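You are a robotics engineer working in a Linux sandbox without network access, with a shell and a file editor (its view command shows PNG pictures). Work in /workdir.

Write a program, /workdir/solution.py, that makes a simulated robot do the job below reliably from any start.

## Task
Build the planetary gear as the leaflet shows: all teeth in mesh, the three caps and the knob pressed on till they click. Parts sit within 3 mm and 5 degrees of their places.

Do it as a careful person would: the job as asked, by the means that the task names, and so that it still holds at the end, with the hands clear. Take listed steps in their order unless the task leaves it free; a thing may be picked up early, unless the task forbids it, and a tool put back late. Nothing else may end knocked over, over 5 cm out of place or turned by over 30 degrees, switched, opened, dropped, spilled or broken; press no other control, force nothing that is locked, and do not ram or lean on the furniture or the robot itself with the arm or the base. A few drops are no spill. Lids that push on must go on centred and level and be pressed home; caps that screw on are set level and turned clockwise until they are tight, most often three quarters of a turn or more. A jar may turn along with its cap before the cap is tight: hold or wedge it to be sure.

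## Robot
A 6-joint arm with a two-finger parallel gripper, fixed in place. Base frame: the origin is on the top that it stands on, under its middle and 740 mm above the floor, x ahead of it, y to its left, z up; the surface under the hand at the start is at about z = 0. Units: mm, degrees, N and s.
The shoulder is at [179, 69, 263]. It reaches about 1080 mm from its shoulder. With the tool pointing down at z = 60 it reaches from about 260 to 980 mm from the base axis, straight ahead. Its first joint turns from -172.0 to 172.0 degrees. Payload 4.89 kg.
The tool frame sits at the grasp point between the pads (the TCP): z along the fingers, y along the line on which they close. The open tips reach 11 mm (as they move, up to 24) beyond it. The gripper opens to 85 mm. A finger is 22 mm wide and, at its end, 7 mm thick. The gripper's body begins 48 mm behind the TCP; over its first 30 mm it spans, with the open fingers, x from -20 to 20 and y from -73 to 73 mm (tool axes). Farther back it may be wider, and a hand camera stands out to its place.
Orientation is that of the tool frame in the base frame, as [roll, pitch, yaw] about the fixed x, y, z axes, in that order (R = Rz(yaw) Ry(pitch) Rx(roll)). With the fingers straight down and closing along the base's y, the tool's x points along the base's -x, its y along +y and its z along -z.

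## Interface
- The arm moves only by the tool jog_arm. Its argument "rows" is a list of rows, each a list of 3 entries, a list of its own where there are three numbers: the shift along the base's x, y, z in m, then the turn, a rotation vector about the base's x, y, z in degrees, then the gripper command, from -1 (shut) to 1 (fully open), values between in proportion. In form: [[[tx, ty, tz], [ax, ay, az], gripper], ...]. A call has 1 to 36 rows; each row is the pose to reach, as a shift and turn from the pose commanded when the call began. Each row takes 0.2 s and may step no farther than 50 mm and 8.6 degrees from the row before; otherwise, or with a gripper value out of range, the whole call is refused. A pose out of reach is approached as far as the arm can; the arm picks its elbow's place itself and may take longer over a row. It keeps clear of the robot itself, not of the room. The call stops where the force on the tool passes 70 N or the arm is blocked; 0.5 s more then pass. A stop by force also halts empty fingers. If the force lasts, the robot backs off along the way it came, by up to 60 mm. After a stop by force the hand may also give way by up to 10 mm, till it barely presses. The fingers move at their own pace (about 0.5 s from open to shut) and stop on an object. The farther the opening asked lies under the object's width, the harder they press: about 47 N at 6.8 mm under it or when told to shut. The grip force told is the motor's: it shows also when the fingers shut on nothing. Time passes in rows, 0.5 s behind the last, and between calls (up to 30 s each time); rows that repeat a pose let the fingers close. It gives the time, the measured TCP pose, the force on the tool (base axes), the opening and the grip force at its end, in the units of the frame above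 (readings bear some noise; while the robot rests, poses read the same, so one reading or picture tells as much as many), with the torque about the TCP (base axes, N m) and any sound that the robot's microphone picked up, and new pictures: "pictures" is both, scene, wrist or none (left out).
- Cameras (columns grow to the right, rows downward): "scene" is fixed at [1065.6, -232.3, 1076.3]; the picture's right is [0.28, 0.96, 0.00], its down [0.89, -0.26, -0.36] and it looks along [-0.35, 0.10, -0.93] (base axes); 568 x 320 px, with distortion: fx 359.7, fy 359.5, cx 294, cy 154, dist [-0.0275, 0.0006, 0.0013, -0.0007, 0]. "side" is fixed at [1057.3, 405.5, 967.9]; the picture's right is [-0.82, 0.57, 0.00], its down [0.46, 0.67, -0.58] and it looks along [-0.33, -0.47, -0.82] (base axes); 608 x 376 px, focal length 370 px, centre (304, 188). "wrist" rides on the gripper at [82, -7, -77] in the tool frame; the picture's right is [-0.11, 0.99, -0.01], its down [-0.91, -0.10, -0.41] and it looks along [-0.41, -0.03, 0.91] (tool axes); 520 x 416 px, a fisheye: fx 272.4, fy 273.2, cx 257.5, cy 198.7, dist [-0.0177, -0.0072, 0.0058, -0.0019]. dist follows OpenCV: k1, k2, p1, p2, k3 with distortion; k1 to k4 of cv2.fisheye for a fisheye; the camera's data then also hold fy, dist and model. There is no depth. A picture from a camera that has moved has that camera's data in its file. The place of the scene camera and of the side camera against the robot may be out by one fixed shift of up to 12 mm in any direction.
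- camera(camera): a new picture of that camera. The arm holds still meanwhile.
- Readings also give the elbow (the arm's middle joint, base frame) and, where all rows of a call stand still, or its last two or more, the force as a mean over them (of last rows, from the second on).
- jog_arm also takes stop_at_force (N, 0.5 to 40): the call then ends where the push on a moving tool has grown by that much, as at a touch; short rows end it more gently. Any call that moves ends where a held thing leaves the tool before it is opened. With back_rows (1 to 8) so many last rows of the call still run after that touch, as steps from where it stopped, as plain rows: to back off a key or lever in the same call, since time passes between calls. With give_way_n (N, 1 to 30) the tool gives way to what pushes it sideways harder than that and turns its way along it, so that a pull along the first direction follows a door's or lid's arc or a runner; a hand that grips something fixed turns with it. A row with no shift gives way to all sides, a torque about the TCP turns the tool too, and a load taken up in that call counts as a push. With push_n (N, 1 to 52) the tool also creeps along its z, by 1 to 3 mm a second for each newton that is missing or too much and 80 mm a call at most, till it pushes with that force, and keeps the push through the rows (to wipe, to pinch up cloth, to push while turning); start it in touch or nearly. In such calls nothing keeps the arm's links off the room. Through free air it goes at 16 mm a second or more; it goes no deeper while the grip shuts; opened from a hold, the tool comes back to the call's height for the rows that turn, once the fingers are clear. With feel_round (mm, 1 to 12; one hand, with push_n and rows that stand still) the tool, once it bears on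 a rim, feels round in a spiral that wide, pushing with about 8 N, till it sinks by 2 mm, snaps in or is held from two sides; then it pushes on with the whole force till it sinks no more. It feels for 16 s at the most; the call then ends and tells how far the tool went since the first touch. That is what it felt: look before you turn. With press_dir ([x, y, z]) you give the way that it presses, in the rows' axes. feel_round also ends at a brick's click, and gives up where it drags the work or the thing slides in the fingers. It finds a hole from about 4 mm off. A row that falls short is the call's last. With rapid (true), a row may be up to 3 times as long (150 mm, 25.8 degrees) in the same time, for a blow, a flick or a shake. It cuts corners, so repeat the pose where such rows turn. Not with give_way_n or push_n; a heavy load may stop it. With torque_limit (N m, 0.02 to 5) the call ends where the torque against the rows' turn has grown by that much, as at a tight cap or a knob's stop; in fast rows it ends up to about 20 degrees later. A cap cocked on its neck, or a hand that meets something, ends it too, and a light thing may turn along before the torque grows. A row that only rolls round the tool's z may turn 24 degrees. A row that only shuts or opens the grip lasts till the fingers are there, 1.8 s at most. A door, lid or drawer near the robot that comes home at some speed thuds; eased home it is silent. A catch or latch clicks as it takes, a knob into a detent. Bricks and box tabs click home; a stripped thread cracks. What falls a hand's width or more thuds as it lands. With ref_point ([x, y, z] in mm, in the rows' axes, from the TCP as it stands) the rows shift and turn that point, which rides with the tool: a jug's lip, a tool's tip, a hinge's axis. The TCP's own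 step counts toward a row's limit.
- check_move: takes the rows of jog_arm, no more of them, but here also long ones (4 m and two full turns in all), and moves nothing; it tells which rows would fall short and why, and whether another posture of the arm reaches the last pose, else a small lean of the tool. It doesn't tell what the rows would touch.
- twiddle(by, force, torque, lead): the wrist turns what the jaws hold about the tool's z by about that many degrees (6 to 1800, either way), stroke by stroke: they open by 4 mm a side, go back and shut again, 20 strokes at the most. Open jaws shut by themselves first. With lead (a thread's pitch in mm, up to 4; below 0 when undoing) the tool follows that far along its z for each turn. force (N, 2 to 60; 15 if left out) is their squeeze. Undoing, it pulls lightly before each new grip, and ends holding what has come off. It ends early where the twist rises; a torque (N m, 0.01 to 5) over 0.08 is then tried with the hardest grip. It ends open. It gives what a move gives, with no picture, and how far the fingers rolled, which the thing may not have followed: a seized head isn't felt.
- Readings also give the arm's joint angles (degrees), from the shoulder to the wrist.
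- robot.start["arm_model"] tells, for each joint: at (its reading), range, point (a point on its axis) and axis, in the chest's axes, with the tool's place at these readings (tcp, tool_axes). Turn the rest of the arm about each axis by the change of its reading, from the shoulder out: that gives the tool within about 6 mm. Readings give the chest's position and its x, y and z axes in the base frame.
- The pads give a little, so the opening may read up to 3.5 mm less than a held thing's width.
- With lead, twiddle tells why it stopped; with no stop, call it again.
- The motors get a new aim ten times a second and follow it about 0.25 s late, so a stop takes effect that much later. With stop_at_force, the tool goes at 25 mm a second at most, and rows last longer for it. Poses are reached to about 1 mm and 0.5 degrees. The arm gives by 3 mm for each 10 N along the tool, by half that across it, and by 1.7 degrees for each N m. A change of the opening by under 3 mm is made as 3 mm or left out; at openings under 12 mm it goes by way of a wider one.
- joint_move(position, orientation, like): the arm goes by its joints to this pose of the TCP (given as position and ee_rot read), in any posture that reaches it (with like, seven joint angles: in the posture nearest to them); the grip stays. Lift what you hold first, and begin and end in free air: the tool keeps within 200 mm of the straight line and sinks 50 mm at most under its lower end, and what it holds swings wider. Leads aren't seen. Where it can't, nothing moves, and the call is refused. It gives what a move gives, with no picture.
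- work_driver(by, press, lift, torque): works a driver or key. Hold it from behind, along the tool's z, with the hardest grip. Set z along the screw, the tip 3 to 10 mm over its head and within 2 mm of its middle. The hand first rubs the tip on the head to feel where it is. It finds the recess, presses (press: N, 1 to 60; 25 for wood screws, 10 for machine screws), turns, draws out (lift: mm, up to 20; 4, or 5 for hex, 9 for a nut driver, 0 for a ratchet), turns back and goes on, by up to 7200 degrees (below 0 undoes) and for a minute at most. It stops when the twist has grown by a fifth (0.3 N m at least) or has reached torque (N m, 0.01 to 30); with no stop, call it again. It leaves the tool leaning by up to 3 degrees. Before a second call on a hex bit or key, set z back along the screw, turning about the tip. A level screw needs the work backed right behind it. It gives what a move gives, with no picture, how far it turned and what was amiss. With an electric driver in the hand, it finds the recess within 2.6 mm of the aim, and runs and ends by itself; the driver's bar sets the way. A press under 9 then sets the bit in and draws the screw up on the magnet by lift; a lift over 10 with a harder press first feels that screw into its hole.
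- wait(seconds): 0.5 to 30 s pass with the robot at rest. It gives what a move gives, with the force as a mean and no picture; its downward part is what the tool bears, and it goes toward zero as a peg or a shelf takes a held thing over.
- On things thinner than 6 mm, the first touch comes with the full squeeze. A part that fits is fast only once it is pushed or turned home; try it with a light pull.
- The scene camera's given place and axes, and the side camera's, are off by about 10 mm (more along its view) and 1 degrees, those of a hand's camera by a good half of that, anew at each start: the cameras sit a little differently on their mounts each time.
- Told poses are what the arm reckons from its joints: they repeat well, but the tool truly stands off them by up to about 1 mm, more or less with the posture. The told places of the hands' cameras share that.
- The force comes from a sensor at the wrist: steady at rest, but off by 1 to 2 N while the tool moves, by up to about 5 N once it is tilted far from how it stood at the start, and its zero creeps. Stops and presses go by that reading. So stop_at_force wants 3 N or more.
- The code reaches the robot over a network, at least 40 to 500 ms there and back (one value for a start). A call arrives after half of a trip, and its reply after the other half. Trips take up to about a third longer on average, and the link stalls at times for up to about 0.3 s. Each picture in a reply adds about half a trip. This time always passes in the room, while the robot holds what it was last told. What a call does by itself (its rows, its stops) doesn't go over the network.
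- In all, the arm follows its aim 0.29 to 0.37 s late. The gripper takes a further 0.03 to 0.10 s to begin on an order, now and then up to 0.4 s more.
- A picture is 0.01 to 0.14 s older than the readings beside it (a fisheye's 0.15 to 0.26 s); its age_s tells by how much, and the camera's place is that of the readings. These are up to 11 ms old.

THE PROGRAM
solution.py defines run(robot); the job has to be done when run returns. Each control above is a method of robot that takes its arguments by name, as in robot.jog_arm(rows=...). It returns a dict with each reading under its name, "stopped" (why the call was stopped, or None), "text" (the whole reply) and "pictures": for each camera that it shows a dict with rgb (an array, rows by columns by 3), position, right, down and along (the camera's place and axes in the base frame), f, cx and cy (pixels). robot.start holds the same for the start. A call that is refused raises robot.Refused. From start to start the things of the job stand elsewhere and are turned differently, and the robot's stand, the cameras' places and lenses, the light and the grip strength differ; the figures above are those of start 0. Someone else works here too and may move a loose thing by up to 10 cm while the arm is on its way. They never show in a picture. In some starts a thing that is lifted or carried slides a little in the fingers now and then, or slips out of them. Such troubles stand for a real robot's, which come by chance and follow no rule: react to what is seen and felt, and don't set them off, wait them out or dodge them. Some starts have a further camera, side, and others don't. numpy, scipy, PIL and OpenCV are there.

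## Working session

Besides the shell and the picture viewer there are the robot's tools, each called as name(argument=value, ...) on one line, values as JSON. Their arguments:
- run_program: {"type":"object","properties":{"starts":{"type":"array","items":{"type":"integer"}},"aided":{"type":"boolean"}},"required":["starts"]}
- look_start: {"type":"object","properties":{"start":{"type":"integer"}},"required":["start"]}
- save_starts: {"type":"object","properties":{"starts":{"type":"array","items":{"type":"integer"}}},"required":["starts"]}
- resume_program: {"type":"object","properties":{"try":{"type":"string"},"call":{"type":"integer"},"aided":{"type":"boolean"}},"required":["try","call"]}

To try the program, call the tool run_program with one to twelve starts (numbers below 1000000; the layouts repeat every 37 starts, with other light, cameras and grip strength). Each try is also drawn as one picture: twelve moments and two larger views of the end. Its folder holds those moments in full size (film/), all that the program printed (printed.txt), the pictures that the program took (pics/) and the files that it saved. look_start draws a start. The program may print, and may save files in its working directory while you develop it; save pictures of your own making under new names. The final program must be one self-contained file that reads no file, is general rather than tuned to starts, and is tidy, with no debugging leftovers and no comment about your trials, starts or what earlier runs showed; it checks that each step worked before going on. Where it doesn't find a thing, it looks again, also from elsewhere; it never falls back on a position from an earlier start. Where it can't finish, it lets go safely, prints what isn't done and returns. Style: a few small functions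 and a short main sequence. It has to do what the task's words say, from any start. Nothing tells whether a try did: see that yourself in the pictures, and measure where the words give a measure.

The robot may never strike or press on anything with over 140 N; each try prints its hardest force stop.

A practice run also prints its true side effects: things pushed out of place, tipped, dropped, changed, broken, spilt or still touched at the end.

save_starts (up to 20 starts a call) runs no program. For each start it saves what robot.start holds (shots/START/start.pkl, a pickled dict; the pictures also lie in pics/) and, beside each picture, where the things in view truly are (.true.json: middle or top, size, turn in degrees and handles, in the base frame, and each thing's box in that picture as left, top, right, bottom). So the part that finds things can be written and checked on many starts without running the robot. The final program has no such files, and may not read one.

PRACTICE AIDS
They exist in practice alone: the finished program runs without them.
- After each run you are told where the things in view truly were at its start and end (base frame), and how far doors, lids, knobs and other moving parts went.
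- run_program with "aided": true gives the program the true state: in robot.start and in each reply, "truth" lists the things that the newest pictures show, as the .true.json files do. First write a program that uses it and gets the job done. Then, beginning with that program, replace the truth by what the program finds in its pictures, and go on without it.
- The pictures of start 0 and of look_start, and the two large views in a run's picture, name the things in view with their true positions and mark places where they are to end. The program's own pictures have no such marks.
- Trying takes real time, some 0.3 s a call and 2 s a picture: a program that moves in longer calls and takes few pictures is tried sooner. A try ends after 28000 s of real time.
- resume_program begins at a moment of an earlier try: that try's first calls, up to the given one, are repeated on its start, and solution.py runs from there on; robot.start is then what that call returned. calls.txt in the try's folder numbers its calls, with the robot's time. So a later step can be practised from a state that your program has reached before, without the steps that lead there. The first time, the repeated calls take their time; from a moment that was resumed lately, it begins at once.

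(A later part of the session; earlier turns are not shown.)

run_program(starts=[195,196,197,198,199,200,201,202,203,204,205,206])

```text
start 195: the program ran to its end; ended at 707 s after 332 calls; force stops 0; side effects: none; picture: runs/043_start195/film.png
truly, at the start (base frame, mm): ring gear middle [563.0, -372.0, 0.0], turned -152.0 degrees; planet gear middle [775.0, 200.0, 7.0], turned -93.0 degrees; planet gear middle [615.0, 94.0, 7.0], turned 52.0 degrees; planet gear middle [802.0, 309.0, 7.0], turned -5.0 degrees; sun gear middle [817.0, -90.0, 28.0], turned -105.0 degrees; planet carrier middle [583.0, 277.0, -2.0], turned -140.0 degrees; axle cap middle [748.0, -312.0, 1.0], turned -159.0 degrees; axle cap middle [678.0, -218.0, 1.0], turned 10.0 degrees; axle cap middle [869.0, -289.0, 1.0], turned 6.0 degrees; drive knob middle [553.0, 41.0, 5.0], turned -139.0 degrees; gear leaflet middle [398.0, -22.0, 126.0], turned 84.0 degrees
truly, at the end (base frame, mm): ring gear middle [676.0, -50.0, 13.0], turned -161.0 degrees; planet gear middle [693.0, -88.0, 19.0], turned 161.0 degrees; planet gear middle [634.0, -45.0, 19.0], turned 16.0 degrees; planet gear middle [700.0, -15.0, 19.0], turned 87.0 degrees; sun gear middle [675.0, -50.0, 41.0], turned -109.0 degrees; planet carrier middle [680.0, -59.0, 38.0], turned -156.0 degrees; axle cap middle [693.0, -88.0, 52.0], turned 153.0 degrees; axle cap middle [634.0, -45.0, 52.0], turned -86.0 degrees; axle cap middle [700.0, -15.0, 52.0], turned -25.0 degrees; drive knob middle [675.0, -50.0, 78.0], turned 177.0 degrees; gear leaflet middle [398.0, -22.0, 126.0], turned 84.0 degrees
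Going on with the ring: the part slipped out of the fingers.
The planetary gear is built.

start 196: the program ran to its end; ended at 541 s after 293 calls; force stops 0; side effects: none; picture: runs/043_start196/film.png
truly, at the start (base frame, mm): ring gear middle [874.0, -188.0, -1.0], turned -62.0 degrees; planet gear middle [473.0, 49.0, 5.0], turned -29.0 degrees; planet gear middle [291.0, -243.0, 5.0], turned -65.0 degrees; planet gear middle [483.0, -350.0, 5.0], turned 99.0 degrees; sun gear middle [728.0, -182.0, 26.0], turned -110.0 degrees; planet carrier middle [266.0, -375.0, -3.0], turned -98.0 degrees; axle cap middle [612.0, -358.0, 0.0], turned 119.0 degrees; axle cap middle [714.0, -250.0, 0.0], turned -22.0 degrees; axle cap middle [746.0, -342.0, 0.0], turned -73.0 degrees; drive knob middle [475.0, -77.0, 4.0], turned 17.0 degrees
truly, at the end (base frame, mm): ring gear middle [556.0, -209.0, 11.0], turned -41.0 degrees; planet gear middle [518.0, -192.0, 17.0], turned -119.0 degrees; planet gear middle [589.0, -185.0, 17.0], turned 49.0 degrees; planet gear middle [559.0, -249.0, 17.0], turned 169.0 degrees; sun gear middle [555.0, -209.0, 39.0], turned -102.0 degrees; planet carrier middle [564.0, -203.0, 36.0], turned -55.0 degrees; axle cap middle [559.0, -249.0, 49.0], turned 60.0 degrees; axle cap middle [588.0, -185.0, 49.0], turned 68.0 degrees; axle cap middle [518.0, -192.0, 49.0], turned -130.0 degrees; drive knob middle [555.0, -209.0, 75.0], turned -13.0 degrees; gear leaflet middle [569.0, -501.0, 125.0], turned -176.0 degrees
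The planetary gear is built.

start 197: the program ran to its end; ended at 501 s after 314 calls; force stops 0; side effects: none; picture: runs/043_start197/film.png
truly, at the start (base frame, mm): ring gear middle [675.0, -332.0, 2.0], turned 57.0 degrees; planet gear middle [860.0, 164.0, 8.0], turned -168.0 degrees; planet gear middle [570.0, 417.0, 8.0], turned 47.0 degrees; planet gear middle [842.0, 24.0, 8.0], turned -114.0 degrees; sun gear middle [878.0, -156.0, 29.0], turned -12.0 degrees; planet carrier middle [626.0, 270.0, 1.0], turned -43.0 degrees; axle cap middle [526.0, -135.0, 3.0], turned 48.0 degrees; axle cap middle [730.0, -117.0, 3.0], turned -134.0 degrees; axle cap middle [697.0, -128.0, 3.0], turned -74.0 degrees; drive knob middle [708.0, 435.0, 7.0], turned 77.0 degrees; gear leaflet middle [410.0, 162.0, 131.0], turned 82.0 degrees
truly, at the end (base frame, mm): ring gear middle [671.0, 30.0, 14.0], turned 106.0 degrees; planet gear middle [687.0, -6.0, 20.0], turned 140.0 degrees; planet gear middle [695.0, 62.0, 20.0], turned -53.0 degrees; planet gear middle [632.0, 34.0, 20.0], turned -76.0 degrees; sun gear middle [671.0, 30.0, 40.0], turned 7.0 degrees; planet carrier middle [677.0, 39.0, 38.0], turned -36.0 degrees; axle cap middle [694.0, 62.0, 51.0], turned 53.0 degrees; axle cap middle [632.0, 35.0, 51.0], turned -9.0 degrees; axle cap middle [687.0, -6.0, 51.0], turned -50.0 degrees; drive knob middle [671.0, 30.0, 76.0], turned 56.0 degrees; gear leaflet middle [410.0, 162.0, 131.0], turned 82.0 degrees
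The planetary gear is built.

start 198: the program ran to its end; ended at 497 s after 311 calls; force stops 0; side effects: none; picture: runs/043_start198/film.png
truly, at the start (base frame, mm): ring gear middle [625.0, -78.0, -2.0], turned 139.0 degrees; planet gear middle [769.0, 426.0, 4.0], turned -105.0 degrees; planet gear middle [885.0, 438.0, 4.0], turned 146.0 degrees; planet gear middle [863.0, 624.0, 4.0], turned -5.0 degrees; sun gear middle [781.0, 126.0, 24.0], turned -160.0 degrees; planet carrier middle [667.0, 585.0, -4.0], turned -74.0 degrees; axle cap middle [813.0, -75.0, -1.0], turned -92.0 degrees; axle cap middle [829.0, 174.0, -1.0], turned 26.0 degrees; axle cap middle [776.0, 358.0, -1.0], turned -166.0 degrees; drive knob middle [645.0, 414.0, 3.0], turned -36.0 degrees; gear leaflet middle [440.0, 304.0, 115.0], turned 80.0 degrees
truly, at the end (base frame, mm): ring gear middle [704.0, 259.0, 10.0], turned -177.0 degrees; planet gear middle [666.0, 264.0, 15.0], turned 115.0 degrees; planet gear middle [720.0, 224.0, 15.0], turned -173.0 degrees; planet gear middle [727.0, 291.0, 15.0], turned 163.0 degrees; sun gear middle [704.0, 260.0, 35.0], turned -144.0 degrees; planet carrier middle [708.0, 251.0, 33.0], turned -156.0 degrees; axle cap middle [727.0, 290.0, 45.0], turned 51.0 degrees; axle cap middle [719.0, 225.0, 45.0], turned -26.0 degrees; axle cap middle [666.0, 264.0, 45.0], turned -64.0 degrees; drive knob middle [704.0, 260.0, 69.0], turned -60.0 degrees; gear leaflet middle [440.0, 304.0, 115.0], turned 80.0 degrees
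The planetary gear is built.

start 199: the program ran to its end; ended at 632 s after 353 calls; force stops 0; side effects: none; picture: runs/043_start199/film.png
truly, at the start (base frame, mm): ring gear middle [610.0, 3.0, -2.0], turned -165.0 degrees; planet gear middle [821.0, 392.0, 4.0], turned -4.0 degrees; planet gear middle [577.0, 659.0, 4.0], turned -166.0 degrees; planet gear middle [544.0, 214.0, 4.0], turned -1.0 degrees; sun gear middle [741.0, 79.0, 26.0], turned 35.0 degrees; planet carrier middle [654.0, 504.0, -4.0], turned -104.0 degrees; axle cap middle [790.0, 203.0, -1.0], turned -76.0 degrees; axle cap middle [665.0, 175.0, -1.0], turned -25.0 degrees; axle cap middle [700.0, 172.0, -1.0], turned 96.0 degrees; drive knob middle [854.0, 503.0, 3.0], turned 22.0 degrees
truly, at the end (base frame, mm): ring gear middle [678.0, 329.0, 11.0], turned -115.0 degrees; planet gear middle [636.0, 326.0, 17.0], turned 150.0 degrees; planet gear middle [696.0, 368.0, 17.0], turned 78.0 degrees; planet gear middle [702.0, 294.0, 17.0], turned -114.0 degrees; sun gear middle [678.0, 329.0, 39.0], turned 77.0 degrees; planet carrier middle [685.0, 320.0, 36.0], turned -146.0 degrees; axle cap middle [697.0, 367.0, 50.0], turned -116.0 degrees; axle cap middle [636.0, 326.0, 50.0], turned 6.0 degrees; axle cap middle [702.0, 294.0, 50.0], turned 126.0 degrees; drive knob middle [678.0, 329.0, 76.0], turned 3.0 degrees; gear leaflet middle [392.0, 308.0, 121.0], turned 94.0 degrees
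Going on with the planet: the part slipped out of the fingers.
The planetary gear is built.

start 200: the program ran to its end; ended at 786 s after 369 calls; force stops 0; side effects: none; picture: runs/043_start200/film.png
truly, at the start (base frame, mm): ring gear middle [698.0, -48.0, 3.0], turned -147.0 degrees; planet gear middle [579.0, 457.0, 9.0], turned -34.0 degrees; planet gear middle [781.0, 567.0, 9.0], turned 53.0 degrees; planet gear middle [830.0, 688.0, 9.0], turned 45.0 degrees; sun gear middle [863.0, 173.0, 31.0], turned -5.0 degrees; planet carrier middle [599.0, 611.0, 1.0], turned -142.0 degrees; axle cap middle [938.0, 103.0, 4.0], turned 62.0 degrees; axle cap middle [877.0, 327.0, 4.0], turned -92.0 degrees; axle cap middle [704.0, 129.0, 4.0], turned -13.0 degrees; drive knob middle [931.0, 524.0, 8.0], turned 0.0 degrees
truly, at the end (base frame, mm): ring gear middle [733.0, 300.0, 15.0], turned -141.0 degrees; planet gear middle [752.0, 337.0, 22.0], turned -14.0 degrees; planet gear middle [690.0, 298.0, 22.0], turned 32.0 degrees; planet gear middle [754.0, 264.0, 22.0], turned 58.0 degrees; sun gear middle [732.0, 300.0, 43.0], turned 7.0 degrees; planet carrier middle [738.0, 291.0, 41.0], turned -148.0 degrees; axle cap middle [752.0, 336.0, 54.0], turned 118.0 degrees; axle cap middle [690.0, 298.0, 54.0], turned 48.0 degrees; axle cap middle [754.0, 264.0, 54.0], turned 55.0 degrees; drive knob middle [732.0, 300.0, 80.0], turned 78.0 degrees; gear leaflet middle [445.0, 171.0, 122.0], turned 88.0 degrees
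Going on with the cap: the cap seems to have moved.
The planetary gear is built.

start 201: the program ran to its end; ended at 520 s after 321 calls; force stops 0; side effects: none; picture: runs/043_start201/film.png
truly, at the start (base frame, mm): ring gear middle [712.0, -56.0, 3.0], turned 78.0 degrees; planet gear middle [628.0, 367.0, 9.0], turned -41.0 degrees; planet gear middle [753.0, 586.0, 9.0], turned 154.0 degrees; planet gear middle [861.0, 97.0, 9.0], turned 171.0 degrees; sun gear middle [975.0, -109.0, 28.0], turned 28.0 degrees; planet carrier middle [763.0, 435.0, 1.0], turned -52.0 degrees; axle cap middle [846.0, 235.0, 4.0], turned 113.0 degrees; axle cap middle [657.0, 480.0, 4.0], turned -61.0 degrees; axle cap middle [918.0, 190.0, 4.0], turned 91.0 degrees; drive knob middle [601.0, 241.0, 8.0], turned -179.0 degrees; gear leaflet middle [426.0, 234.0, 119.0], turned 87.0 degrees
truly, at the end (base frame, mm): ring gear middle [719.0, 213.0, 14.0], turned 77.0 degrees; planet gear middle [681.0, 213.0, 20.0], turned -122.0 degrees; planet gear middle [737.0, 246.0, 20.0], turned 141.0 degrees; planet gear middle [738.0, 181.0, 20.0], turned 142.0 degrees; sun gear middle [719.0, 213.0, 39.0], turned 109.0 degrees; planet carrier middle [723.0, 221.0, 37.0], turned -30.0 degrees; axle cap middle [681.0, 213.0, 49.0], turned 145.0 degrees; axle cap middle [737.0, 246.0, 49.0], turned -136.0 degrees; axle cap middle [738.0, 181.0, 49.0], turned 123.0 degrees; drive knob middle [719.0, 213.0, 73.0], turned -160.0 degrees; gear leaflet middle [426.0, 234.0, 119.0], turned 87.0 degrees
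The planetary gear is built.

start 202: the program ran to its end; ended at 665 s after 338 calls; force stops 0; side effects: none; picture: runs/043_start202/film.png
truly, at the start (base frame, mm): ring gear middle [254.0, 796.0, 3.0], turned -71.0 degrees; planet gear middle [307.0, 226.0, 9.0], turned 96.0 degrees; planet gear middle [291.0, 436.0, 9.0], turned -91.0 degrees; planet gear middle [213.0, 388.0, 9.0], turned 150.0 degrees; sun gear middle [96.0, 605.0, 30.0], turned -22.0 degrees; planet carrier middle [-11.0, 399.0, 1.0], turned 3.0 degrees; axle cap middle [50.0, 532.0, 4.0], turned 176.0 degrees; axle cap middle [277.0, 966.0, 4.0], turned 77.0 degrees; axle cap middle [43.0, 761.0, 4.0], turned 20.0 degrees; drive knob middle [323.0, 316.0, 8.0], turned 168.0 degrees
truly, at the end (base frame, mm): ring gear middle [219.0, 604.0, 15.0], turned -25.0 degrees; planet gear middle [200.0, 569.0, 21.0], turned 179.0 degrees; planet gear middle [260.0, 605.0, 21.0], turned -36.0 degrees; planet gear middle [198.0, 637.0, 21.0], turned -156.0 degrees; sun gear middle [220.0, 603.0, 41.0], turned -71.0 degrees; planet carrier middle [214.0, 612.0, 39.0], turned 32.0 degrees; axle cap middle [259.0, 605.0, 52.0], turned 28.0 degrees; axle cap middle [201.0, 568.0, 52.0], turned 65.0 degrees; axle cap middle [199.0, 637.0, 52.0], turned 109.0 degrees; drive knob middle [220.0, 603.0, 77.0], turned -145.0 degrees; gear leaflet middle [503.0, 580.0, 121.0], turned -82.0 degrees
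Going on with the planet: the planet seems to have moved.
The planetary gear is built.

start 203: the program ran to its end; ended at 592 s after 321 calls; force stops 0; side effects: none; picture: runs/043_start203/film.png
truly, at the start (base frame, mm): ring gear middle [668.0, -95.0, 5.0], turned 45.0 degrees; planet gear middle [730.0, 449.0, 11.0], turned 109.0 degrees; planet gear middle [629.0, 752.0, 11.0], turned 66.0 degrees; planet gear middle [900.0, 568.0, 11.0], turned 67.0 degrees; sun gear middle [779.0, 146.0, 31.0], turned -167.0 degrees; planet carrier middle [436.0, 624.0, 3.0], turned 23.0 degrees; axle cap middle [646.0, 187.0, 6.0], turned -90.0 degrees; axle cap middle [571.0, 417.0, 6.0], turned -42.0 degrees; axle cap middle [833.0, 28.0, 6.0], turned -141.0 degrees; drive knob middle [616.0, 155.0, 10.0], turned 133.0 degrees; gear leaflet middle [374.0, 199.0, 135.0], turned 92.0 degrees
truly, at the end (base frame, mm): ring gear middle [664.0, 288.0, 17.0], turned 52.0 degrees; planet gear middle [625.0, 288.0, 23.0], turned 48.0 degrees; planet gear middle [684.0, 323.0, 23.0], turned 72.0 degrees; planet gear middle [684.0, 254.0, 23.0], turned 144.0 degrees; sun gear middle [665.0, 288.0, 43.0], turned -164.0 degrees; planet carrier middle [669.0, 297.0, 41.0], turned -29.0 degrees; axle cap middle [683.0, 323.0, 54.0], turned -134.0 degrees; axle cap middle [625.0, 288.0, 54.0], turned 20.0 degrees; axle cap middle [684.0, 254.0, 54.0], turned -171.0 degrees; drive knob middle [665.0, 288.0, 78.0], turned 135.0 degrees; gear leaflet middle [374.0, 199.0, 135.0], turned 92.0 degrees
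The planetary gear is built.

start 204: the program ran to its end; ended at 578 s after 329 calls; force stops 0; side effects: none; picture: runs/043_start204/film.png
truly, at the start (base frame, mm): ring gear middle [585.0, -66.0, -3.0], turned 79.0 degrees; planet gear middle [540.0, 74.0, 3.0], turned -155.0 degrees; planet gear middle [807.0, 376.0, 3.0], turned 53.0 degrees; planet gear middle [557.0, 323.0, 3.0], turned -106.0 degrees; sun gear middle [944.0, -59.0, 25.0], turned 76.0 degrees; planet carrier middle [546.0, 453.0, -5.0], turned -76.0 degrees; axle cap middle [790.0, 115.0, -2.0], turned 56.0 degrees; axle cap middle [782.0, 303.0, -2.0], turned 129.0 degrees; axle cap middle [681.0, 554.0, -2.0], turned -144.0 degrees; drive knob middle [792.0, 43.0, 2.0], turned 93.0 degrees
truly, at the end (base frame, mm): ring gear middle [676.0, 207.0, 10.0], turned 141.0 degrees; planet gear middle [698.0, 173.0, 16.0], turned -140.0 degrees; planet gear middle [694.0, 245.0, 16.0], turned 53.0 degrees; planet gear middle [634.0, 204.0, 16.0], turned -67.0 degrees; sun gear middle [676.0, 207.0, 37.0], turned 109.0 degrees; planet carrier middle [682.0, 199.0, 34.0], turned -146.0 degrees; axle cap middle [699.0, 173.0, 48.0], turned 27.0 degrees; axle cap middle [635.0, 204.0, 48.0], turned 137.0 degrees; axle cap middle [693.0, 244.0, 48.0], turned 133.0 degrees; drive knob middle [676.0, 207.0, 74.0], turned 86.0 degrees; gear leaflet middle [383.0, 221.0, 117.0], turned 91.0 degrees
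Going on with the planet: the planet seems to have moved.
The planetary gear is built.

start 205: the program ran to its end; ended at 503 s after 307 calls; force stops 0; side effects: none; picture: runs/043_start205/film.png
truly, at the start (base frame, mm): ring gear middle [552.0, -34.0, 4.0], turned -28.0 degrees; planet gear middle [667.0, 625.0, 10.0], turned 67.0 degrees; planet gear middle [817.0, 423.0, 10.0], turned 111.0 degrees; planet gear middle [621.0, 494.0, 10.0], turned -158.0 degrees; sun gear middle [787.0, -89.0, 31.0], turned 132.0 degrees; planet carrier middle [516.0, 600.0, 2.0], turned -148.0 degrees; axle cap middle [718.0, 157.0, 5.0], turned 138.0 degrees; axle cap middle [631.0, 120.0, 5.0], turned 1.0 degrees; axle cap middle [600.0, 728.0, 5.0], turned -160.0 degrees; drive knob middle [908.0, 235.0, 9.0], turned -114.0 degrees; gear leaflet middle [426.0, 302.0, 123.0], turned 85.0 degrees
truly, at the end (base frame, mm): ring gear middle [678.0, 313.0, 16.0], turned -33.0 degrees; planet gear middle [697.0, 348.0, 22.0], turned 25.0 degrees; planet gear middle [637.0, 312.0, 22.0], turned -23.0 degrees; planet gear middle [699.0, 278.0, 22.0], turned 121.0 degrees; sun gear middle [678.0, 313.0, 43.0], turned 138.0 degrees; planet carrier middle [683.0, 304.0, 41.0], turned -149.0 degrees; axle cap middle [637.0, 312.0, 54.0], turned 54.0 degrees; axle cap middle [699.0, 278.0, 54.0], turned -13.0 degrees; axle cap middle [697.0, 348.0, 54.0], turned 154.0 degrees; drive knob middle [678.0, 313.0, 79.0], turned -109.0 degrees; gear leaflet middle [426.0, 302.0, 123.0], turned 85.0 degrees
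The planetary gear is built.

start 206: the program ran to its end; ended at 629 s after 370 calls; force stops 0; side effects: none; picture: runs/043_start206/film.png
truly, at the start (base frame, mm): ring gear middle [645.0, 45.0, -2.0], turned 98.0 degrees; planet gear middle [856.0, 341.0, 4.0], turned 177.0 degrees; planet gear middle [808.0, 424.0, 4.0], turned 13.0 degrees; planet gear middle [640.0, 421.0, 4.0], turned -99.0 degrees; sun gear middle [544.0, 349.0, 25.0], turned 20.0 degrees; planet carrier middle [660.0, 537.0, -4.0], turned 122.0 degrees; axle cap middle [783.0, -36.0, -1.0], turned 162.0 degrees; axle cap middle [680.0, 700.0, -1.0], turned 110.0 degrees; axle cap middle [836.0, 214.0, -1.0], turned 162.0 degrees; drive knob middle [759.0, 126.0, 3.0], turned 165.0 degrees
truly, at the end (base frame, mm): ring gear middle [698.0, 275.0, 10.0], turned 148.0 degrees; planet gear middle [719.0, 241.0, 16.0], turned -166.0 degrees; planet gear middle [717.0, 312.0, 16.0], turned 27.0 degrees; planet gear middle [656.0, 273.0, 16.0], turned -165.0 degrees; sun gear middle [698.0, 275.0, 37.0], turned -13.0 degrees; planet carrier middle [688.0, 275.0, 35.0], turned 93.0 degrees; axle cap middle [720.0, 241.0, 48.0], turned -173.0 degrees; axle cap middle [717.0, 312.0, 48.0], turned 112.0 degrees; axle cap middle [657.0, 273.0, 48.0], turned 30.0 degrees; drive knob middle [698.0, 275.0, 74.0], turned 171.0 degrees; gear leaflet middle [412.0, 311.0, 114.0], turned 88.0 degrees
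Going on with the carrier: the part slipped out of the fingers.
Going on with the cap: the cap seems to have moved.
The planetary gear is built.
```

```bash
cd /workdir && cmp solution.py final_043.py && grep -n "log(\|#D\|truth\|pickle\|open(" solution.py | cut -c1-140
```

```text
555:        light = np.log(rgb.mean(2) + 5)
556:        tint = cv2.blur(np.log((rgb.max(2) + 5) / (rgb.min(2) + 5)), (11, 11))
649:    before, after, near = np.log(old.max(2) + 20), np.log(new.max(2) + 20), np.ones((5, 5))
```

View /workdir/runs/043_start206/film.png

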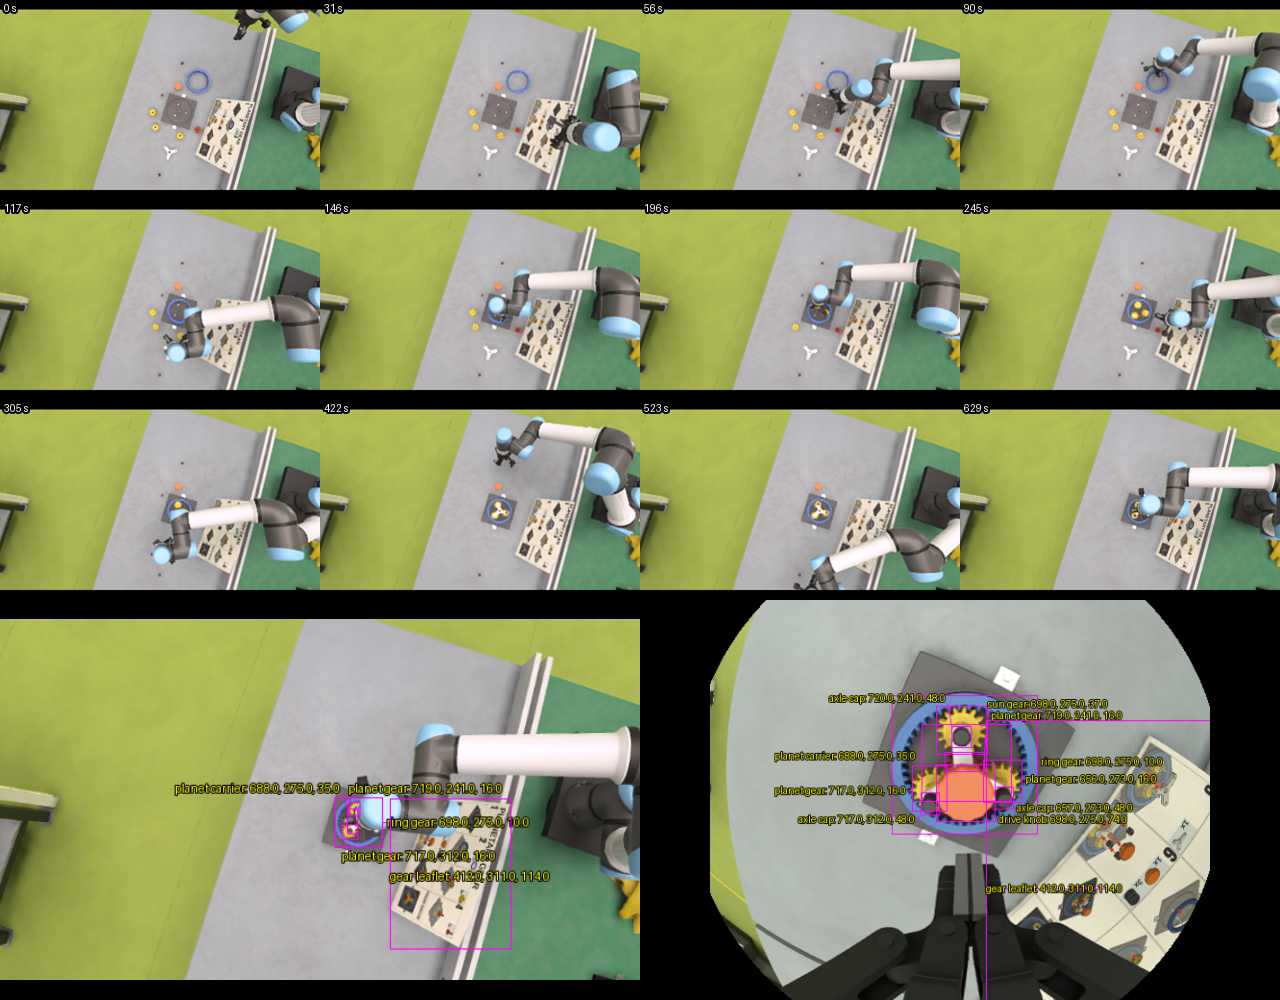

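run_program(starts=[219,220,221,222,223,224,225,226,227,228,229,230])

```text
start 219: the program ran to its end; ended at 613 s after 367 calls; force stops 0; side effects: none; picture: runs/044_start219/film.png
truly, at the start (base frame, mm): ring gear middle [618.0, -437.0, 4.0], turned -79.0 degrees; planet gear middle [642.0, 1.0, 10.0], turned 146.0 degrees; planet gear middle [915.0, -20.0, 10.0], turned 137.0 degrees; planet gear middle [597.0, -60.0, 10.0], turned -60.0 degrees; sun gear middle [526.0, -242.0, 31.0], turned -35.0 degrees; planet carrier middle [693.0, 192.0, 2.0], turned 63.0 degrees; axle cap middle [770.0, -118.0, 5.0], turned 103.0 degrees; axle cap middle [963.0, -410.0, 5.0], turned 136.0 degrees; axle cap middle [807.0, -426.0, 5.0], turned -100.0 degrees; drive knob middle [773.0, 129.0, 9.0], turned -55.0 degrees; gear leaflet middle [372.0, -194.0, 135.0], turned 88.0 degrees
truly, at the end (base frame, mm): ring gear middle [663.0, -208.0, 16.0], turned -28.0 degrees; planet gear middle [683.0, -173.0, 22.0], turned 140.0 degrees; planet gear middle [622.0, -207.0, 22.0], turned 44.0 degrees; planet gear middle [682.0, -243.0, 22.0], turned -173.0 degrees; sun gear middle [663.0, -208.0, 43.0], turned 17.0 degrees; planet carrier middle [668.0, -199.0, 40.0], turned -31.0 degrees; axle cap middle [622.0, -207.0, 54.0], turned 86.0 degrees; axle cap middle [683.0, -173.0, 54.0], turned 26.0 degrees; axle cap middle [682.0, -243.0, 54.0], turned -58.0 degrees; drive knob middle [663.0, -208.0, 79.0], turned -67.0 degrees; gear leaflet middle [372.0, -194.0, 135.0], turned 88.0 degrees
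Going on with the planet: no planet is in sight.
The planetary gear is built.

start 220: the program ran to its end; ended at 580 s after 317 calls; force stops 0; side effects: none; picture: runs/044_start220/film.png
truly, at the start (base frame, mm): ring gear middle [753.0, -76.0, 0.0], turned -173.0 degrees; planet gear middle [677.0, 390.0, 6.0], turned -37.0 degrees; planet gear middle [802.0, 297.0, 6.0], turned -122.0 degrees; planet gear middle [903.0, 129.0, 6.0], turned 120.0 degrees; sun gear middle [943.0, 35.0, 25.0], turned 41.0 degrees; planet carrier middle [997.0, 287.0, -2.0], turned -84.0 degrees; axle cap middle [871.0, -182.0, 1.0], turned 176.0 degrees; axle cap middle [936.0, 421.0, 1.0], turned 163.0 degrees; axle cap middle [988.0, 36.0, 1.0], turned -75.0 degrees; drive knob middle [656.0, -221.0, 5.0], turned 106.0 degrees; gear leaflet middle [477.0, 54.0, 123.0], turned 85.0 degrees
truly, at the end (base frame, mm): ring gear middle [764.0, 121.0, 11.0], turned -55.0 degrees; planet gear middle [786.0, 153.0, 17.0], turned 46.0 degrees; planet gear middle [781.0, 87.0, 17.0], turned 142.0 degrees; planet gear middle [727.0, 124.0, 17.0], turned 45.0 degrees; sun gear middle [765.0, 121.0, 37.0], turned 68.0 degrees; planet carrier middle [770.0, 129.0, 34.0], turned -34.0 degrees; axle cap middle [781.0, 87.0, 47.0], turned -177.0 degrees; axle cap middle [786.0, 152.0, 47.0], turned 174.0 degrees; axle cap middle [727.0, 124.0, 47.0], turned 53.0 degrees; drive knob middle [765.0, 121.0, 70.0], turned 143.0 degrees; gear leaflet middle [477.0, 54.0, 123.0], turned 85.0 degrees
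The planetary gear is built.

start 221: the program ran to its end; ended at 663 s after 377 calls; force stops 0; side effects: none; picture: runs/044_start221/film.png
truly, at the start (base frame, mm): ring gear middle [380.0, 60.0, 0.0], turned 62.0 degrees; planet gear middle [594.0, -367.0, 6.0], turned -178.0 degrees; planet gear middle [665.0, -485.0, 6.0], turned 66.0 degrees; planet gear middle [521.0, -315.0, 6.0], turned -67.0 degrees; sun gear middle [284.0, -257.0, 28.0], turned -30.0 degrees; planet carrier middle [918.0, -415.0, -2.0], turned -101.0 degrees; axle cap middle [391.0, -108.0, 1.0], turned 19.0 degrees; axle cap middle [637.0, -27.0, 1.0], turned 158.0 degrees; axle cap middle [350.0, -198.0, 1.0], turned -126.0 degrees; drive knob middle [751.0, -163.0, 5.0], turned -164.0 degrees; gear leaflet middle [675.0, 125.0, 123.0], turned -41.0 degrees
truly, at the end (base frame, mm): ring gear middle [551.0, -145.0, 13.0], turned 1.0 degrees; planet gear middle [509.0, -137.0, 19.0], turned 121.0 degrees; planet gear middle [566.0, -185.0, 19.0], turned 118.0 degrees; planet gear middle [580.0, -112.0, 19.0], turned -73.0 degrees; sun gear middle [552.0, -145.0, 41.0], turned 22.0 degrees; planet carrier middle [555.0, -155.0, 38.0], turned -161.0 degrees; axle cap middle [580.0, -112.0, 53.0], turned 61.0 degrees; axle cap middle [566.0, -185.0, 53.0], turned 76.0 degrees; axle cap middle [510.0, -137.0, 53.0], turned -146.0 degrees; drive knob middle [552.0, -145.0, 80.0], turned -150.0 degrees; gear leaflet middle [675.0, 125.0, 123.0], turned -41.0 degrees
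Going on with the planet: the part slipped out of the fingers.
The planetary gear is built.

start 222: the program ran to its end; ended at 465 s after 303 calls; force stops 0; side effects: none; picture: runs/044_start222/film.png
truly, at the start (base frame, mm): ring gear middle [602.0, -367.0, 7.0], turned 136.0 degrees; planet gear middle [665.0, 136.0, 12.0], turned -172.0 degrees; planet gear middle [748.0, 91.0, 12.0], turned -109.0 degrees; planet gear middle [748.0, 312.0, 12.0], turned 110.0 degrees; sun gear middle [839.0, 28.0, 32.0], turned 37.0 degrees; planet carrier middle [606.0, 334.0, 5.0], turned 49.0 degrees; axle cap middle [818.0, -100.0, 7.0], turned -146.0 degrees; axle cap middle [571.0, -173.0, 7.0], turned -103.0 degrees; axle cap middle [645.0, -206.0, 7.0], turned 154.0 degrees; drive knob middle [524.0, 62.0, 11.0], turned -47.0 degrees; gear leaflet middle [365.0, 20.0, 143.0], turned 84.0 degrees
truly, at the end (base frame, mm): ring gear middle [649.0, -65.0, 18.0], turned 130.0 degrees; planet gear middle [665.0, -100.0, 24.0], turned 110.0 degrees; planet gear middle [610.0, -61.0, 24.0], turned 14.0 degrees; planet gear middle [672.0, -33.0, 24.0], turned 14.0 degrees; sun gear middle [649.0, -65.0, 44.0], turned 15.0 degrees; planet carrier middle [639.0, -64.0, 41.0], turned 85.0 degrees; axle cap middle [671.0, -33.0, 54.0], turned -140.0 degrees; axle cap middle [610.0, -61.0, 54.0], turned -17.0 degrees; axle cap middle [665.0, -100.0, 54.0], turned -176.0 degrees; drive knob middle [649.0, -65.0, 78.0], turned -84.0 degrees; gear leaflet middle [365.0, 20.0, 143.0], turned 84.0 degrees
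The planetary gear is built.

start 223: the program ran to its end; ended at 641 s after 312 calls; force stops 0; side effects: none; picture: runs/044_start223/film.png
truly, at the start (base frame, mm): ring gear middle [683.0, -172.0, 0.0], turned 49.0 degrees; planet gear middle [805.0, 622.0, 6.0], turned -87.0 degrees; planet gear middle [783.0, 319.0, 6.0], turned 43.0 degrees; planet gear middle [626.0, 331.0, 6.0], turned 61.0 degrees; sun gear middle [686.0, 32.0, 26.0], turned -141.0 degrees; planet carrier middle [674.0, 509.0, -2.0], turned 21.0 degrees; axle cap middle [899.0, 239.0, 1.0], turned -138.0 degrees; axle cap middle [761.0, 51.0, 1.0], turned -52.0 degrees; axle cap middle [872.0, 54.0, 1.0], turned -90.0 degrees; drive knob middle [910.0, 557.0, 5.0], turned -106.0 degrees; gear leaflet middle [461.0, 272.0, 124.0], turned 83.0 degrees
truly, at the end (base frame, mm): ring gear middle [747.0, 187.0, 12.0], turned 38.0 degrees; planet gear middle [769.0, 220.0, 17.0], turned 141.0 degrees; planet gear middle [707.0, 190.0, 17.0], turned -29.0 degrees; planet gear middle [764.0, 151.0, 17.0], turned 163.0 degrees; sun gear middle [747.0, 187.0, 38.0], turned -139.0 degrees; planet carrier middle [752.0, 195.0, 36.0], turned -34.0 degrees; axle cap middle [764.0, 151.0, 49.0], turned -67.0 degrees; axle cap middle [707.0, 190.0, 49.0], turned 4.0 degrees; axle cap middle [769.0, 220.0, 49.0], turned -125.0 degrees; drive knob middle [747.0, 187.0, 74.0], turned -34.0 degrees; gear leaflet middle [461.0, 272.0, 124.0], turned 83.0 degrees
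The planetary gear is built.

start 224: the program ran to its end; ended at 559 s after 319 calls; force stops 0; side effects: none; picture: runs/044_start224/film.png
truly, at the start (base frame, mm): ring gear middle [766.0, -301.0, 1.0], turned 164.0 degrees; planet gear middle [82.0, -249.0, 6.0], turned -26.0 degrees; planet gear middle [930.0, -200.0, 6.0], turned 50.0 degrees; planet gear middle [336.0, -147.0, 6.0], turned 142.0 degrees; sun gear middle [538.0, -48.0, 26.0], turned 41.0 degrees; planet carrier middle [341.0, -6.0, -1.0], turned -111.0 degrees; axle cap middle [855.0, -155.0, 2.0], turned -76.0 degrees; axle cap middle [233.0, -228.0, 2.0], turned -85.0 degrees; axle cap middle [665.0, -205.0, 2.0], turned 98.0 degrees; drive knob middle [540.0, -345.0, 6.0], turned 100.0 degrees; gear leaflet middle [561.0, -509.0, 126.0], turned 173.0 degrees
truly, at the end (base frame, mm): ring gear middle [515.0, -224.0, 12.0], turned 176.0 degrees; planet gear middle [484.0, -201.0, 18.0], turned 55.0 degrees; planet gear middle [550.0, -209.0, 18.0], turned 32.0 degrees; planet gear middle [510.0, -262.0, 18.0], turned 152.0 degrees; sun gear middle [515.0, -224.0, 37.0], turned 43.0 degrees; planet carrier middle [524.0, -221.0, 35.0], turned -67.0 degrees; axle cap middle [484.0, -201.0, 48.0], turned -161.0 degrees; axle cap middle [550.0, -209.0, 48.0], turned 12.0 degrees; axle cap middle [510.0, -262.0, 48.0], turned -32.0 degrees; drive knob middle [515.0, -224.0, 71.0], turned 105.0 degrees; gear leaflet middle [561.0, -509.0, 126.0], turned 173.0 degrees
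The planetary gear is built.

start 225: the program ran to its end; ended at 581 s after 335 calls; force stops 0; side effects: none; picture: runs/044_start225/film.png
truly, at the start (base frame, mm): ring gear middle [876.0, -349.0, 4.0], turned -177.0 degrees; planet gear middle [447.0, -419.0, 10.0], turned 6.0 degrees; planet gear middle [408.0, -233.0, 10.0], turned 36.0 degrees; planet gear middle [359.0, -389.0, 10.0], turned 53.0 degrees; sun gear middle [585.0, -433.0, 33.0], turned 155.0 degrees; planet carrier middle [259.0, -231.0, 2.0], turned -1.0 degrees; axle cap middle [729.0, 0.0, 5.0], turned 112.0 degrees; axle cap middle [742.0, -344.0, 5.0], turned 24.0 degrees; axle cap middle [594.0, -143.0, 5.0], turned 146.0 degrees; drive knob middle [494.0, -103.0, 9.0], turned 123.0 degrees; gear leaflet middle [530.0, -570.0, 136.0], turned 178.0 degrees
truly, at the end (base frame, mm): ring gear middle [541.0, -291.0, 17.0], turned 155.0 degrees; planet gear middle [579.0, -271.0, 23.0], turned 61.0 degrees; planet gear middle [539.0, -334.0, 23.0], turned 133.0 degrees; planet gear middle [505.0, -268.0, 23.0], turned 62.0 degrees; sun gear middle [541.0, -291.0, 46.0], turned 166.0 degrees; planet carrier middle [532.0, -286.0, 43.0], turned 58.0 degrees; axle cap middle [505.0, -268.0, 57.0], turned 33.0 degrees; axle cap middle [579.0, -271.0, 57.0], turned 129.0 degrees; axle cap middle [539.0, -334.0, 57.0], turned 22.0 degrees; drive knob middle [541.0, -291.0, 84.0], turned 106.0 degrees; gear leaflet middle [530.0, -570.0, 136.0], turned 178.0 degrees
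Going on with the carrier: the carrier seems to have moved.
The planetary gear is built.

start 226: the program ran to its end; ended at 508 s after 315 calls; force stops 0; side effects: none; picture: runs/044_start226/film.png
truly, at the start (base frame, mm): ring gear middle [580.0, -540.0, 7.0], turned 175.0 degrees; planet gear middle [783.0, -203.0, 14.0], turned 47.0 degrees; planet gear middle [723.0, 159.0, 14.0], turned 15.0 degrees; planet gear middle [830.0, -24.0, 14.0], turned 54.0 degrees; sun gear middle [864.0, -323.0, 36.0], turned 150.0 degrees; planet carrier middle [539.0, 47.0, 5.0], turned 108.0 degrees; axle cap middle [525.0, -310.0, 8.0], turned 3.0 degrees; axle cap middle [684.0, -324.0, 8.0], turned -153.0 degrees; axle cap middle [567.0, -327.0, 8.0], turned -11.0 degrees; drive knob middle [717.0, 40.0, 12.0], turned 101.0 degrees; gear leaflet middle [370.0, -155.0, 122.0], turned 90.0 degrees
truly, at the end (base frame, mm): ring gear middle [657.0, -174.0, 20.0], turned -110.0 degrees; planet gear middle [614.0, -175.0, 26.0], turned 26.0 degrees; planet gear middle [677.0, -137.0, 26.0], turned -70.0 degrees; planet gear middle [678.0, -211.0, 26.0], turned 4.0 degrees; sun gear middle [656.0, -174.0, 48.0], turned 164.0 degrees; planet carrier middle [645.0, -175.0, 46.0], turned 91.0 degrees; axle cap middle [677.0, -137.0, 60.0], turned 103.0 degrees; axle cap middle [613.0, -175.0, 60.0], turned -82.0 degrees; axle cap middle [678.0, -211.0, 60.0], turned -27.0 degrees; drive knob middle [656.0, -174.0, 86.0], turned 73.0 degrees; gear leaflet middle [370.0, -155.0, 122.0], turned 90.0 degrees
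The planetary gear is built.

start 227: the program ran to its end; ended at 600 s after 306 calls; force stops 0; side effects: none; picture: runs/044_start227/film.png
truly, at the start (base frame, mm): ring gear middle [836.0, -252.0, -3.0], turned -79.0 degrees; planet gear middle [549.0, -359.0, 3.0], turned 23.0 degrees; planet gear middle [508.0, -78.0, 3.0], turned 133.0 degrees; planet gear middle [273.0, -268.0, 3.0], turned -50.0 degrees; sun gear middle [433.0, -238.0, 24.0], turned -68.0 degrees; planet carrier middle [420.0, 8.0, -5.0], turned -79.0 degrees; axle cap middle [885.0, -33.0, -2.0], turned -139.0 degrees; axle cap middle [618.0, -389.0, -2.0], turned -21.0 degrees; axle cap middle [296.0, -452.0, -2.0], turned 133.0 degrees; drive knob middle [728.0, -115.0, 2.0], turned -62.0 degrees; gear leaflet middle [607.0, -513.0, 125.0], turned -175.0 degrees
truly, at the end (base frame, mm): ring gear middle [581.0, -236.0, 9.0], turned -60.0 degrees; planet gear middle [586.0, -276.0, 15.0], turned 19.0 degrees; planet gear middle [614.0, -212.0, 15.0], turned 139.0 degrees; planet gear middle [545.0, -219.0, 15.0], turned -101.0 degrees; sun gear middle [582.0, -236.0, 36.0], turned -64.0 degrees; planet carrier middle [590.0, -230.0, 33.0], turned -55.0 degrees; axle cap middle [545.0, -219.0, 47.0], turned -42.0 degrees; axle cap middle [585.0, -276.0, 47.0], turned -14.0 degrees; axle cap middle [615.0, -213.0, 47.0], turned 128.0 degrees; drive knob middle [582.0, -236.0, 72.0], turned -79.0 degrees; gear leaflet middle [607.0, -513.0, 125.0], turned -175.0 degrees
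The planetary gear is built.

start 228: the program ran to its end; ended at 988 s after 487 calls; force stops 0; side effects: none; picture: runs/044_start228/film.png
truly, at the start (base frame, mm): ring gear middle [271.0, 826.0, 2.0], turned -14.0 degrees; planet gear middle [89.0, 157.0, 8.0], turned -128.0 degrees; planet gear middle [59.0, 589.0, 8.0], turned 106.0 degrees; planet gear middle [26.0, 366.0, 8.0], turned 122.0 degrees; sun gear middle [335.0, 413.0, 30.0], turned -64.0 degrees; planet carrier middle [374.0, 182.0, 0.0], turned -102.0 degrees; axle cap middle [341.0, 611.0, 3.0], turned 126.0 degrees; axle cap middle [213.0, 963.0, 3.0], turned -6.0 degrees; axle cap middle [149.0, 763.0, 3.0], turned -22.0 degrees; drive knob middle [250.0, 279.0, 7.0], turned -167.0 degrees; gear leaflet middle [494.0, 599.0, 126.0], turned -83.0 degrees
truly, at the end (base frame, mm): ring gear middle [216.0, 581.0, 14.0], turned -12.0 degrees; planet gear middle [197.0, 542.0, 21.0], turned -126.0 degrees; planet gear middle [259.0, 585.0, 21.0], turned -30.0 degrees; planet gear middle [191.0, 617.0, 21.0], turned -127.0 degrees; sun gear middle [215.0, 582.0, 43.0], turned -41.0 degrees; planet carrier middle [227.0, 582.0, 40.0], turned -85.0 degrees; axle cap middle [258.0, 585.0, 55.0], turned 133.0 degrees; axle cap middle [197.0, 542.0, 55.0], turned -40.0 degrees; axle cap middle [191.0, 617.0, 55.0], turned -137.0 degrees; drive knob middle [215.0, 582.0, 82.0], turned -130.0 degrees; gear leaflet middle [494.0, 599.0, 126.0], turned -83.0 degrees
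Going on with the cap: the part slipped out of the fingers.
Going on with the cap: the cap seems to have moved.
Going on with the cap: the cap has to be stood upright first.
Going on with the cap: the cap has to be stood upright first.
Going on with the cap: the cap has to be stood upright first.
The planetary gear is built.

start 229: the program ran to its end; ended at 799 s after 405 calls; force stops 0; side effects: none; picture: runs/044_start229/film.png
truly, at the start (base frame, mm): ring gear middle [427.0, -794.0, 0.0], turned -60.0 degrees; planet gear middle [210.0, -345.0, 5.0], turned 164.0 degrees; planet gear middle [30.0, -608.0, 5.0], turned -37.0 degrees; planet gear middle [58.0, -489.0, 5.0], turned -151.0 degrees; sun gear middle [150.0, -470.0, 25.0], turned 168.0 degrees; planet carrier middle [-23.0, -276.0, -2.0], turned -161.0 degrees; axle cap middle [289.0, -829.0, 0.0], turned -153.0 degrees; axle cap middle [291.0, -723.0, 0.0], turned 20.0 degrees; axle cap middle [345.0, -561.0, 0.0], turned -131.0 degrees; drive knob middle [184.0, -707.0, 5.0], turned -79.0 degrees
truly, at the end (base frame, mm): ring gear middle [215.0, -591.0, 11.0], turned -75.0 degrees; planet gear middle [204.0, -554.0, 17.0], turned -100.0 degrees; planet gear middle [188.0, -619.0, 17.0], turned -4.0 degrees; planet gear middle [252.0, -600.0, 17.0], turned 139.0 degrees; sun gear middle [215.0, -591.0, 37.0], turned 154.0 degrees; planet carrier middle [224.0, -594.0, 34.0], turned -104.0 degrees; axle cap middle [204.0, -554.0, 47.0], turned 146.0 degrees; axle cap middle [252.0, -601.0, 47.0], turned 98.0 degrees; axle cap middle [188.0, -619.0, 47.0], turned -120.0 degrees; drive knob middle [215.0, -591.0, 71.0], turned -80.0 degrees; gear leaflet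 middle [30.0, -805.0, 124.0], turned 133.0 degrees
Going on with the planet: the arm found no clear way.
Going on with the carrier: the carrier has to be taken another way for its seat.
The planetary gear is built.

start 230: the program ran to its end; ended at 743 s after 374 calls; force stops 0; side effects: none; picture: runs/044_start230/film.png
truly, at the start (base frame, mm): ring gear middle [672.0, -11.0, -2.0], turned 174.0 degrees; planet gear middle [668.0, 504.0, 5.0], turned -173.0 degrees; planet gear middle [830.0, 413.0, 5.0], turned 154.0 degrees; planet gear middle [733.0, 417.0, 5.0], turned -98.0 degrees; sun gear middle [847.0, 57.0, 27.0], turned 18.0 degrees; planet carrier middle [908.0, 195.0, -4.0], turned -64.0 degrees; axle cap middle [963.0, 57.0, 0.0], turned 124.0 degrees; axle cap middle [907.0, -26.0, 0.0], turned 103.0 degrees; axle cap middle [825.0, -10.0, 0.0], turned -107.0 degrees; drive knob middle [822.0, 640.0, 4.0], turned -104.0 degrees
truly, at the end (base frame, mm): ring gear middle [745.0, 225.0, 11.0], turned -126.0 degrees; planet gear middle [767.0, 262.0, 17.0], turned 83.0 degrees; planet gear middle [766.0, 188.0, 17.0], turned 82.0 degrees; planet gear middle [703.0, 227.0, 17.0], turned 11.0 degrees; sun gear middle [746.0, 225.0, 39.0], turned 28.0 degrees; planet carrier middle [751.0, 235.0, 37.0], turned -32.0 degrees; axle cap middle [765.0, 188.0, 51.0], turned -176.0 degrees; axle cap middle [768.0, 261.0, 51.0], turned -107.0 degrees; axle cap middle [703.0, 227.0, 51.0], turned -154.0 degrees; drive knob middle [746.0, 225.0, 77.0], turned -147.0 degrees; gear leaflet middle [469.0, 235.0, 116.0], turned 87.0 degrees
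Going on with the planet: the part slipped out of the fingers.
The planetary gear is built.
```

```bash
cd /workdir && cmp solution.py final_043.py && cmp solution.py runs/044_start230/solution.py && echo "same as tried" && python3 -c "import solution; print(solution.run)" && tail -14 solution.py && cat runs/04[34]_*/printed.txt | sort | uniq -c | sort -rn
```

```text
same as tried
<function run at 0x7fa82b20e3e0>
    raise Trouble(f"the {step.kind} could not be fitted")


def run(robot):
    bench, todo = Bench(Arm(robot)), list(STEPS)
    try:
        bench.survey()
        while todo:
            fit(bench, todo[0])
            todo.pop(0)
        print("The planetary gear is built.")
    except (Trouble, robot.Refused) as trouble:
        print(f"Stopped: {trouble}. Not fitted: {', '.join(step.kind for step in todo)}.")
    bench.arm.rise(60)
     24 The planetary gear is built.
      3 Going on with the planet: the part slipped out of the fingers.
      3 Going on with the cap: the cap seems to have moved.
      3 Going on with the cap: the cap has to be stood upright first.
      2 Going on with the planet: the planet seems to have moved.
      1 Going on with the ring: the part slipped out of the fingers.
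      1 Going on with the planet: the arm found no clear way.
      1 Going on with the planet: no planet is in sight.
      1 Going on with the carrier: the part slipped out of the fingers.
      1 Going on with the carrier: the carrier seems to have moved.
      1 Going on with the carrier: the carrier has to be taken another way for its seat.
      1 Going on with the cap: the part slipped out of the fingers.
```

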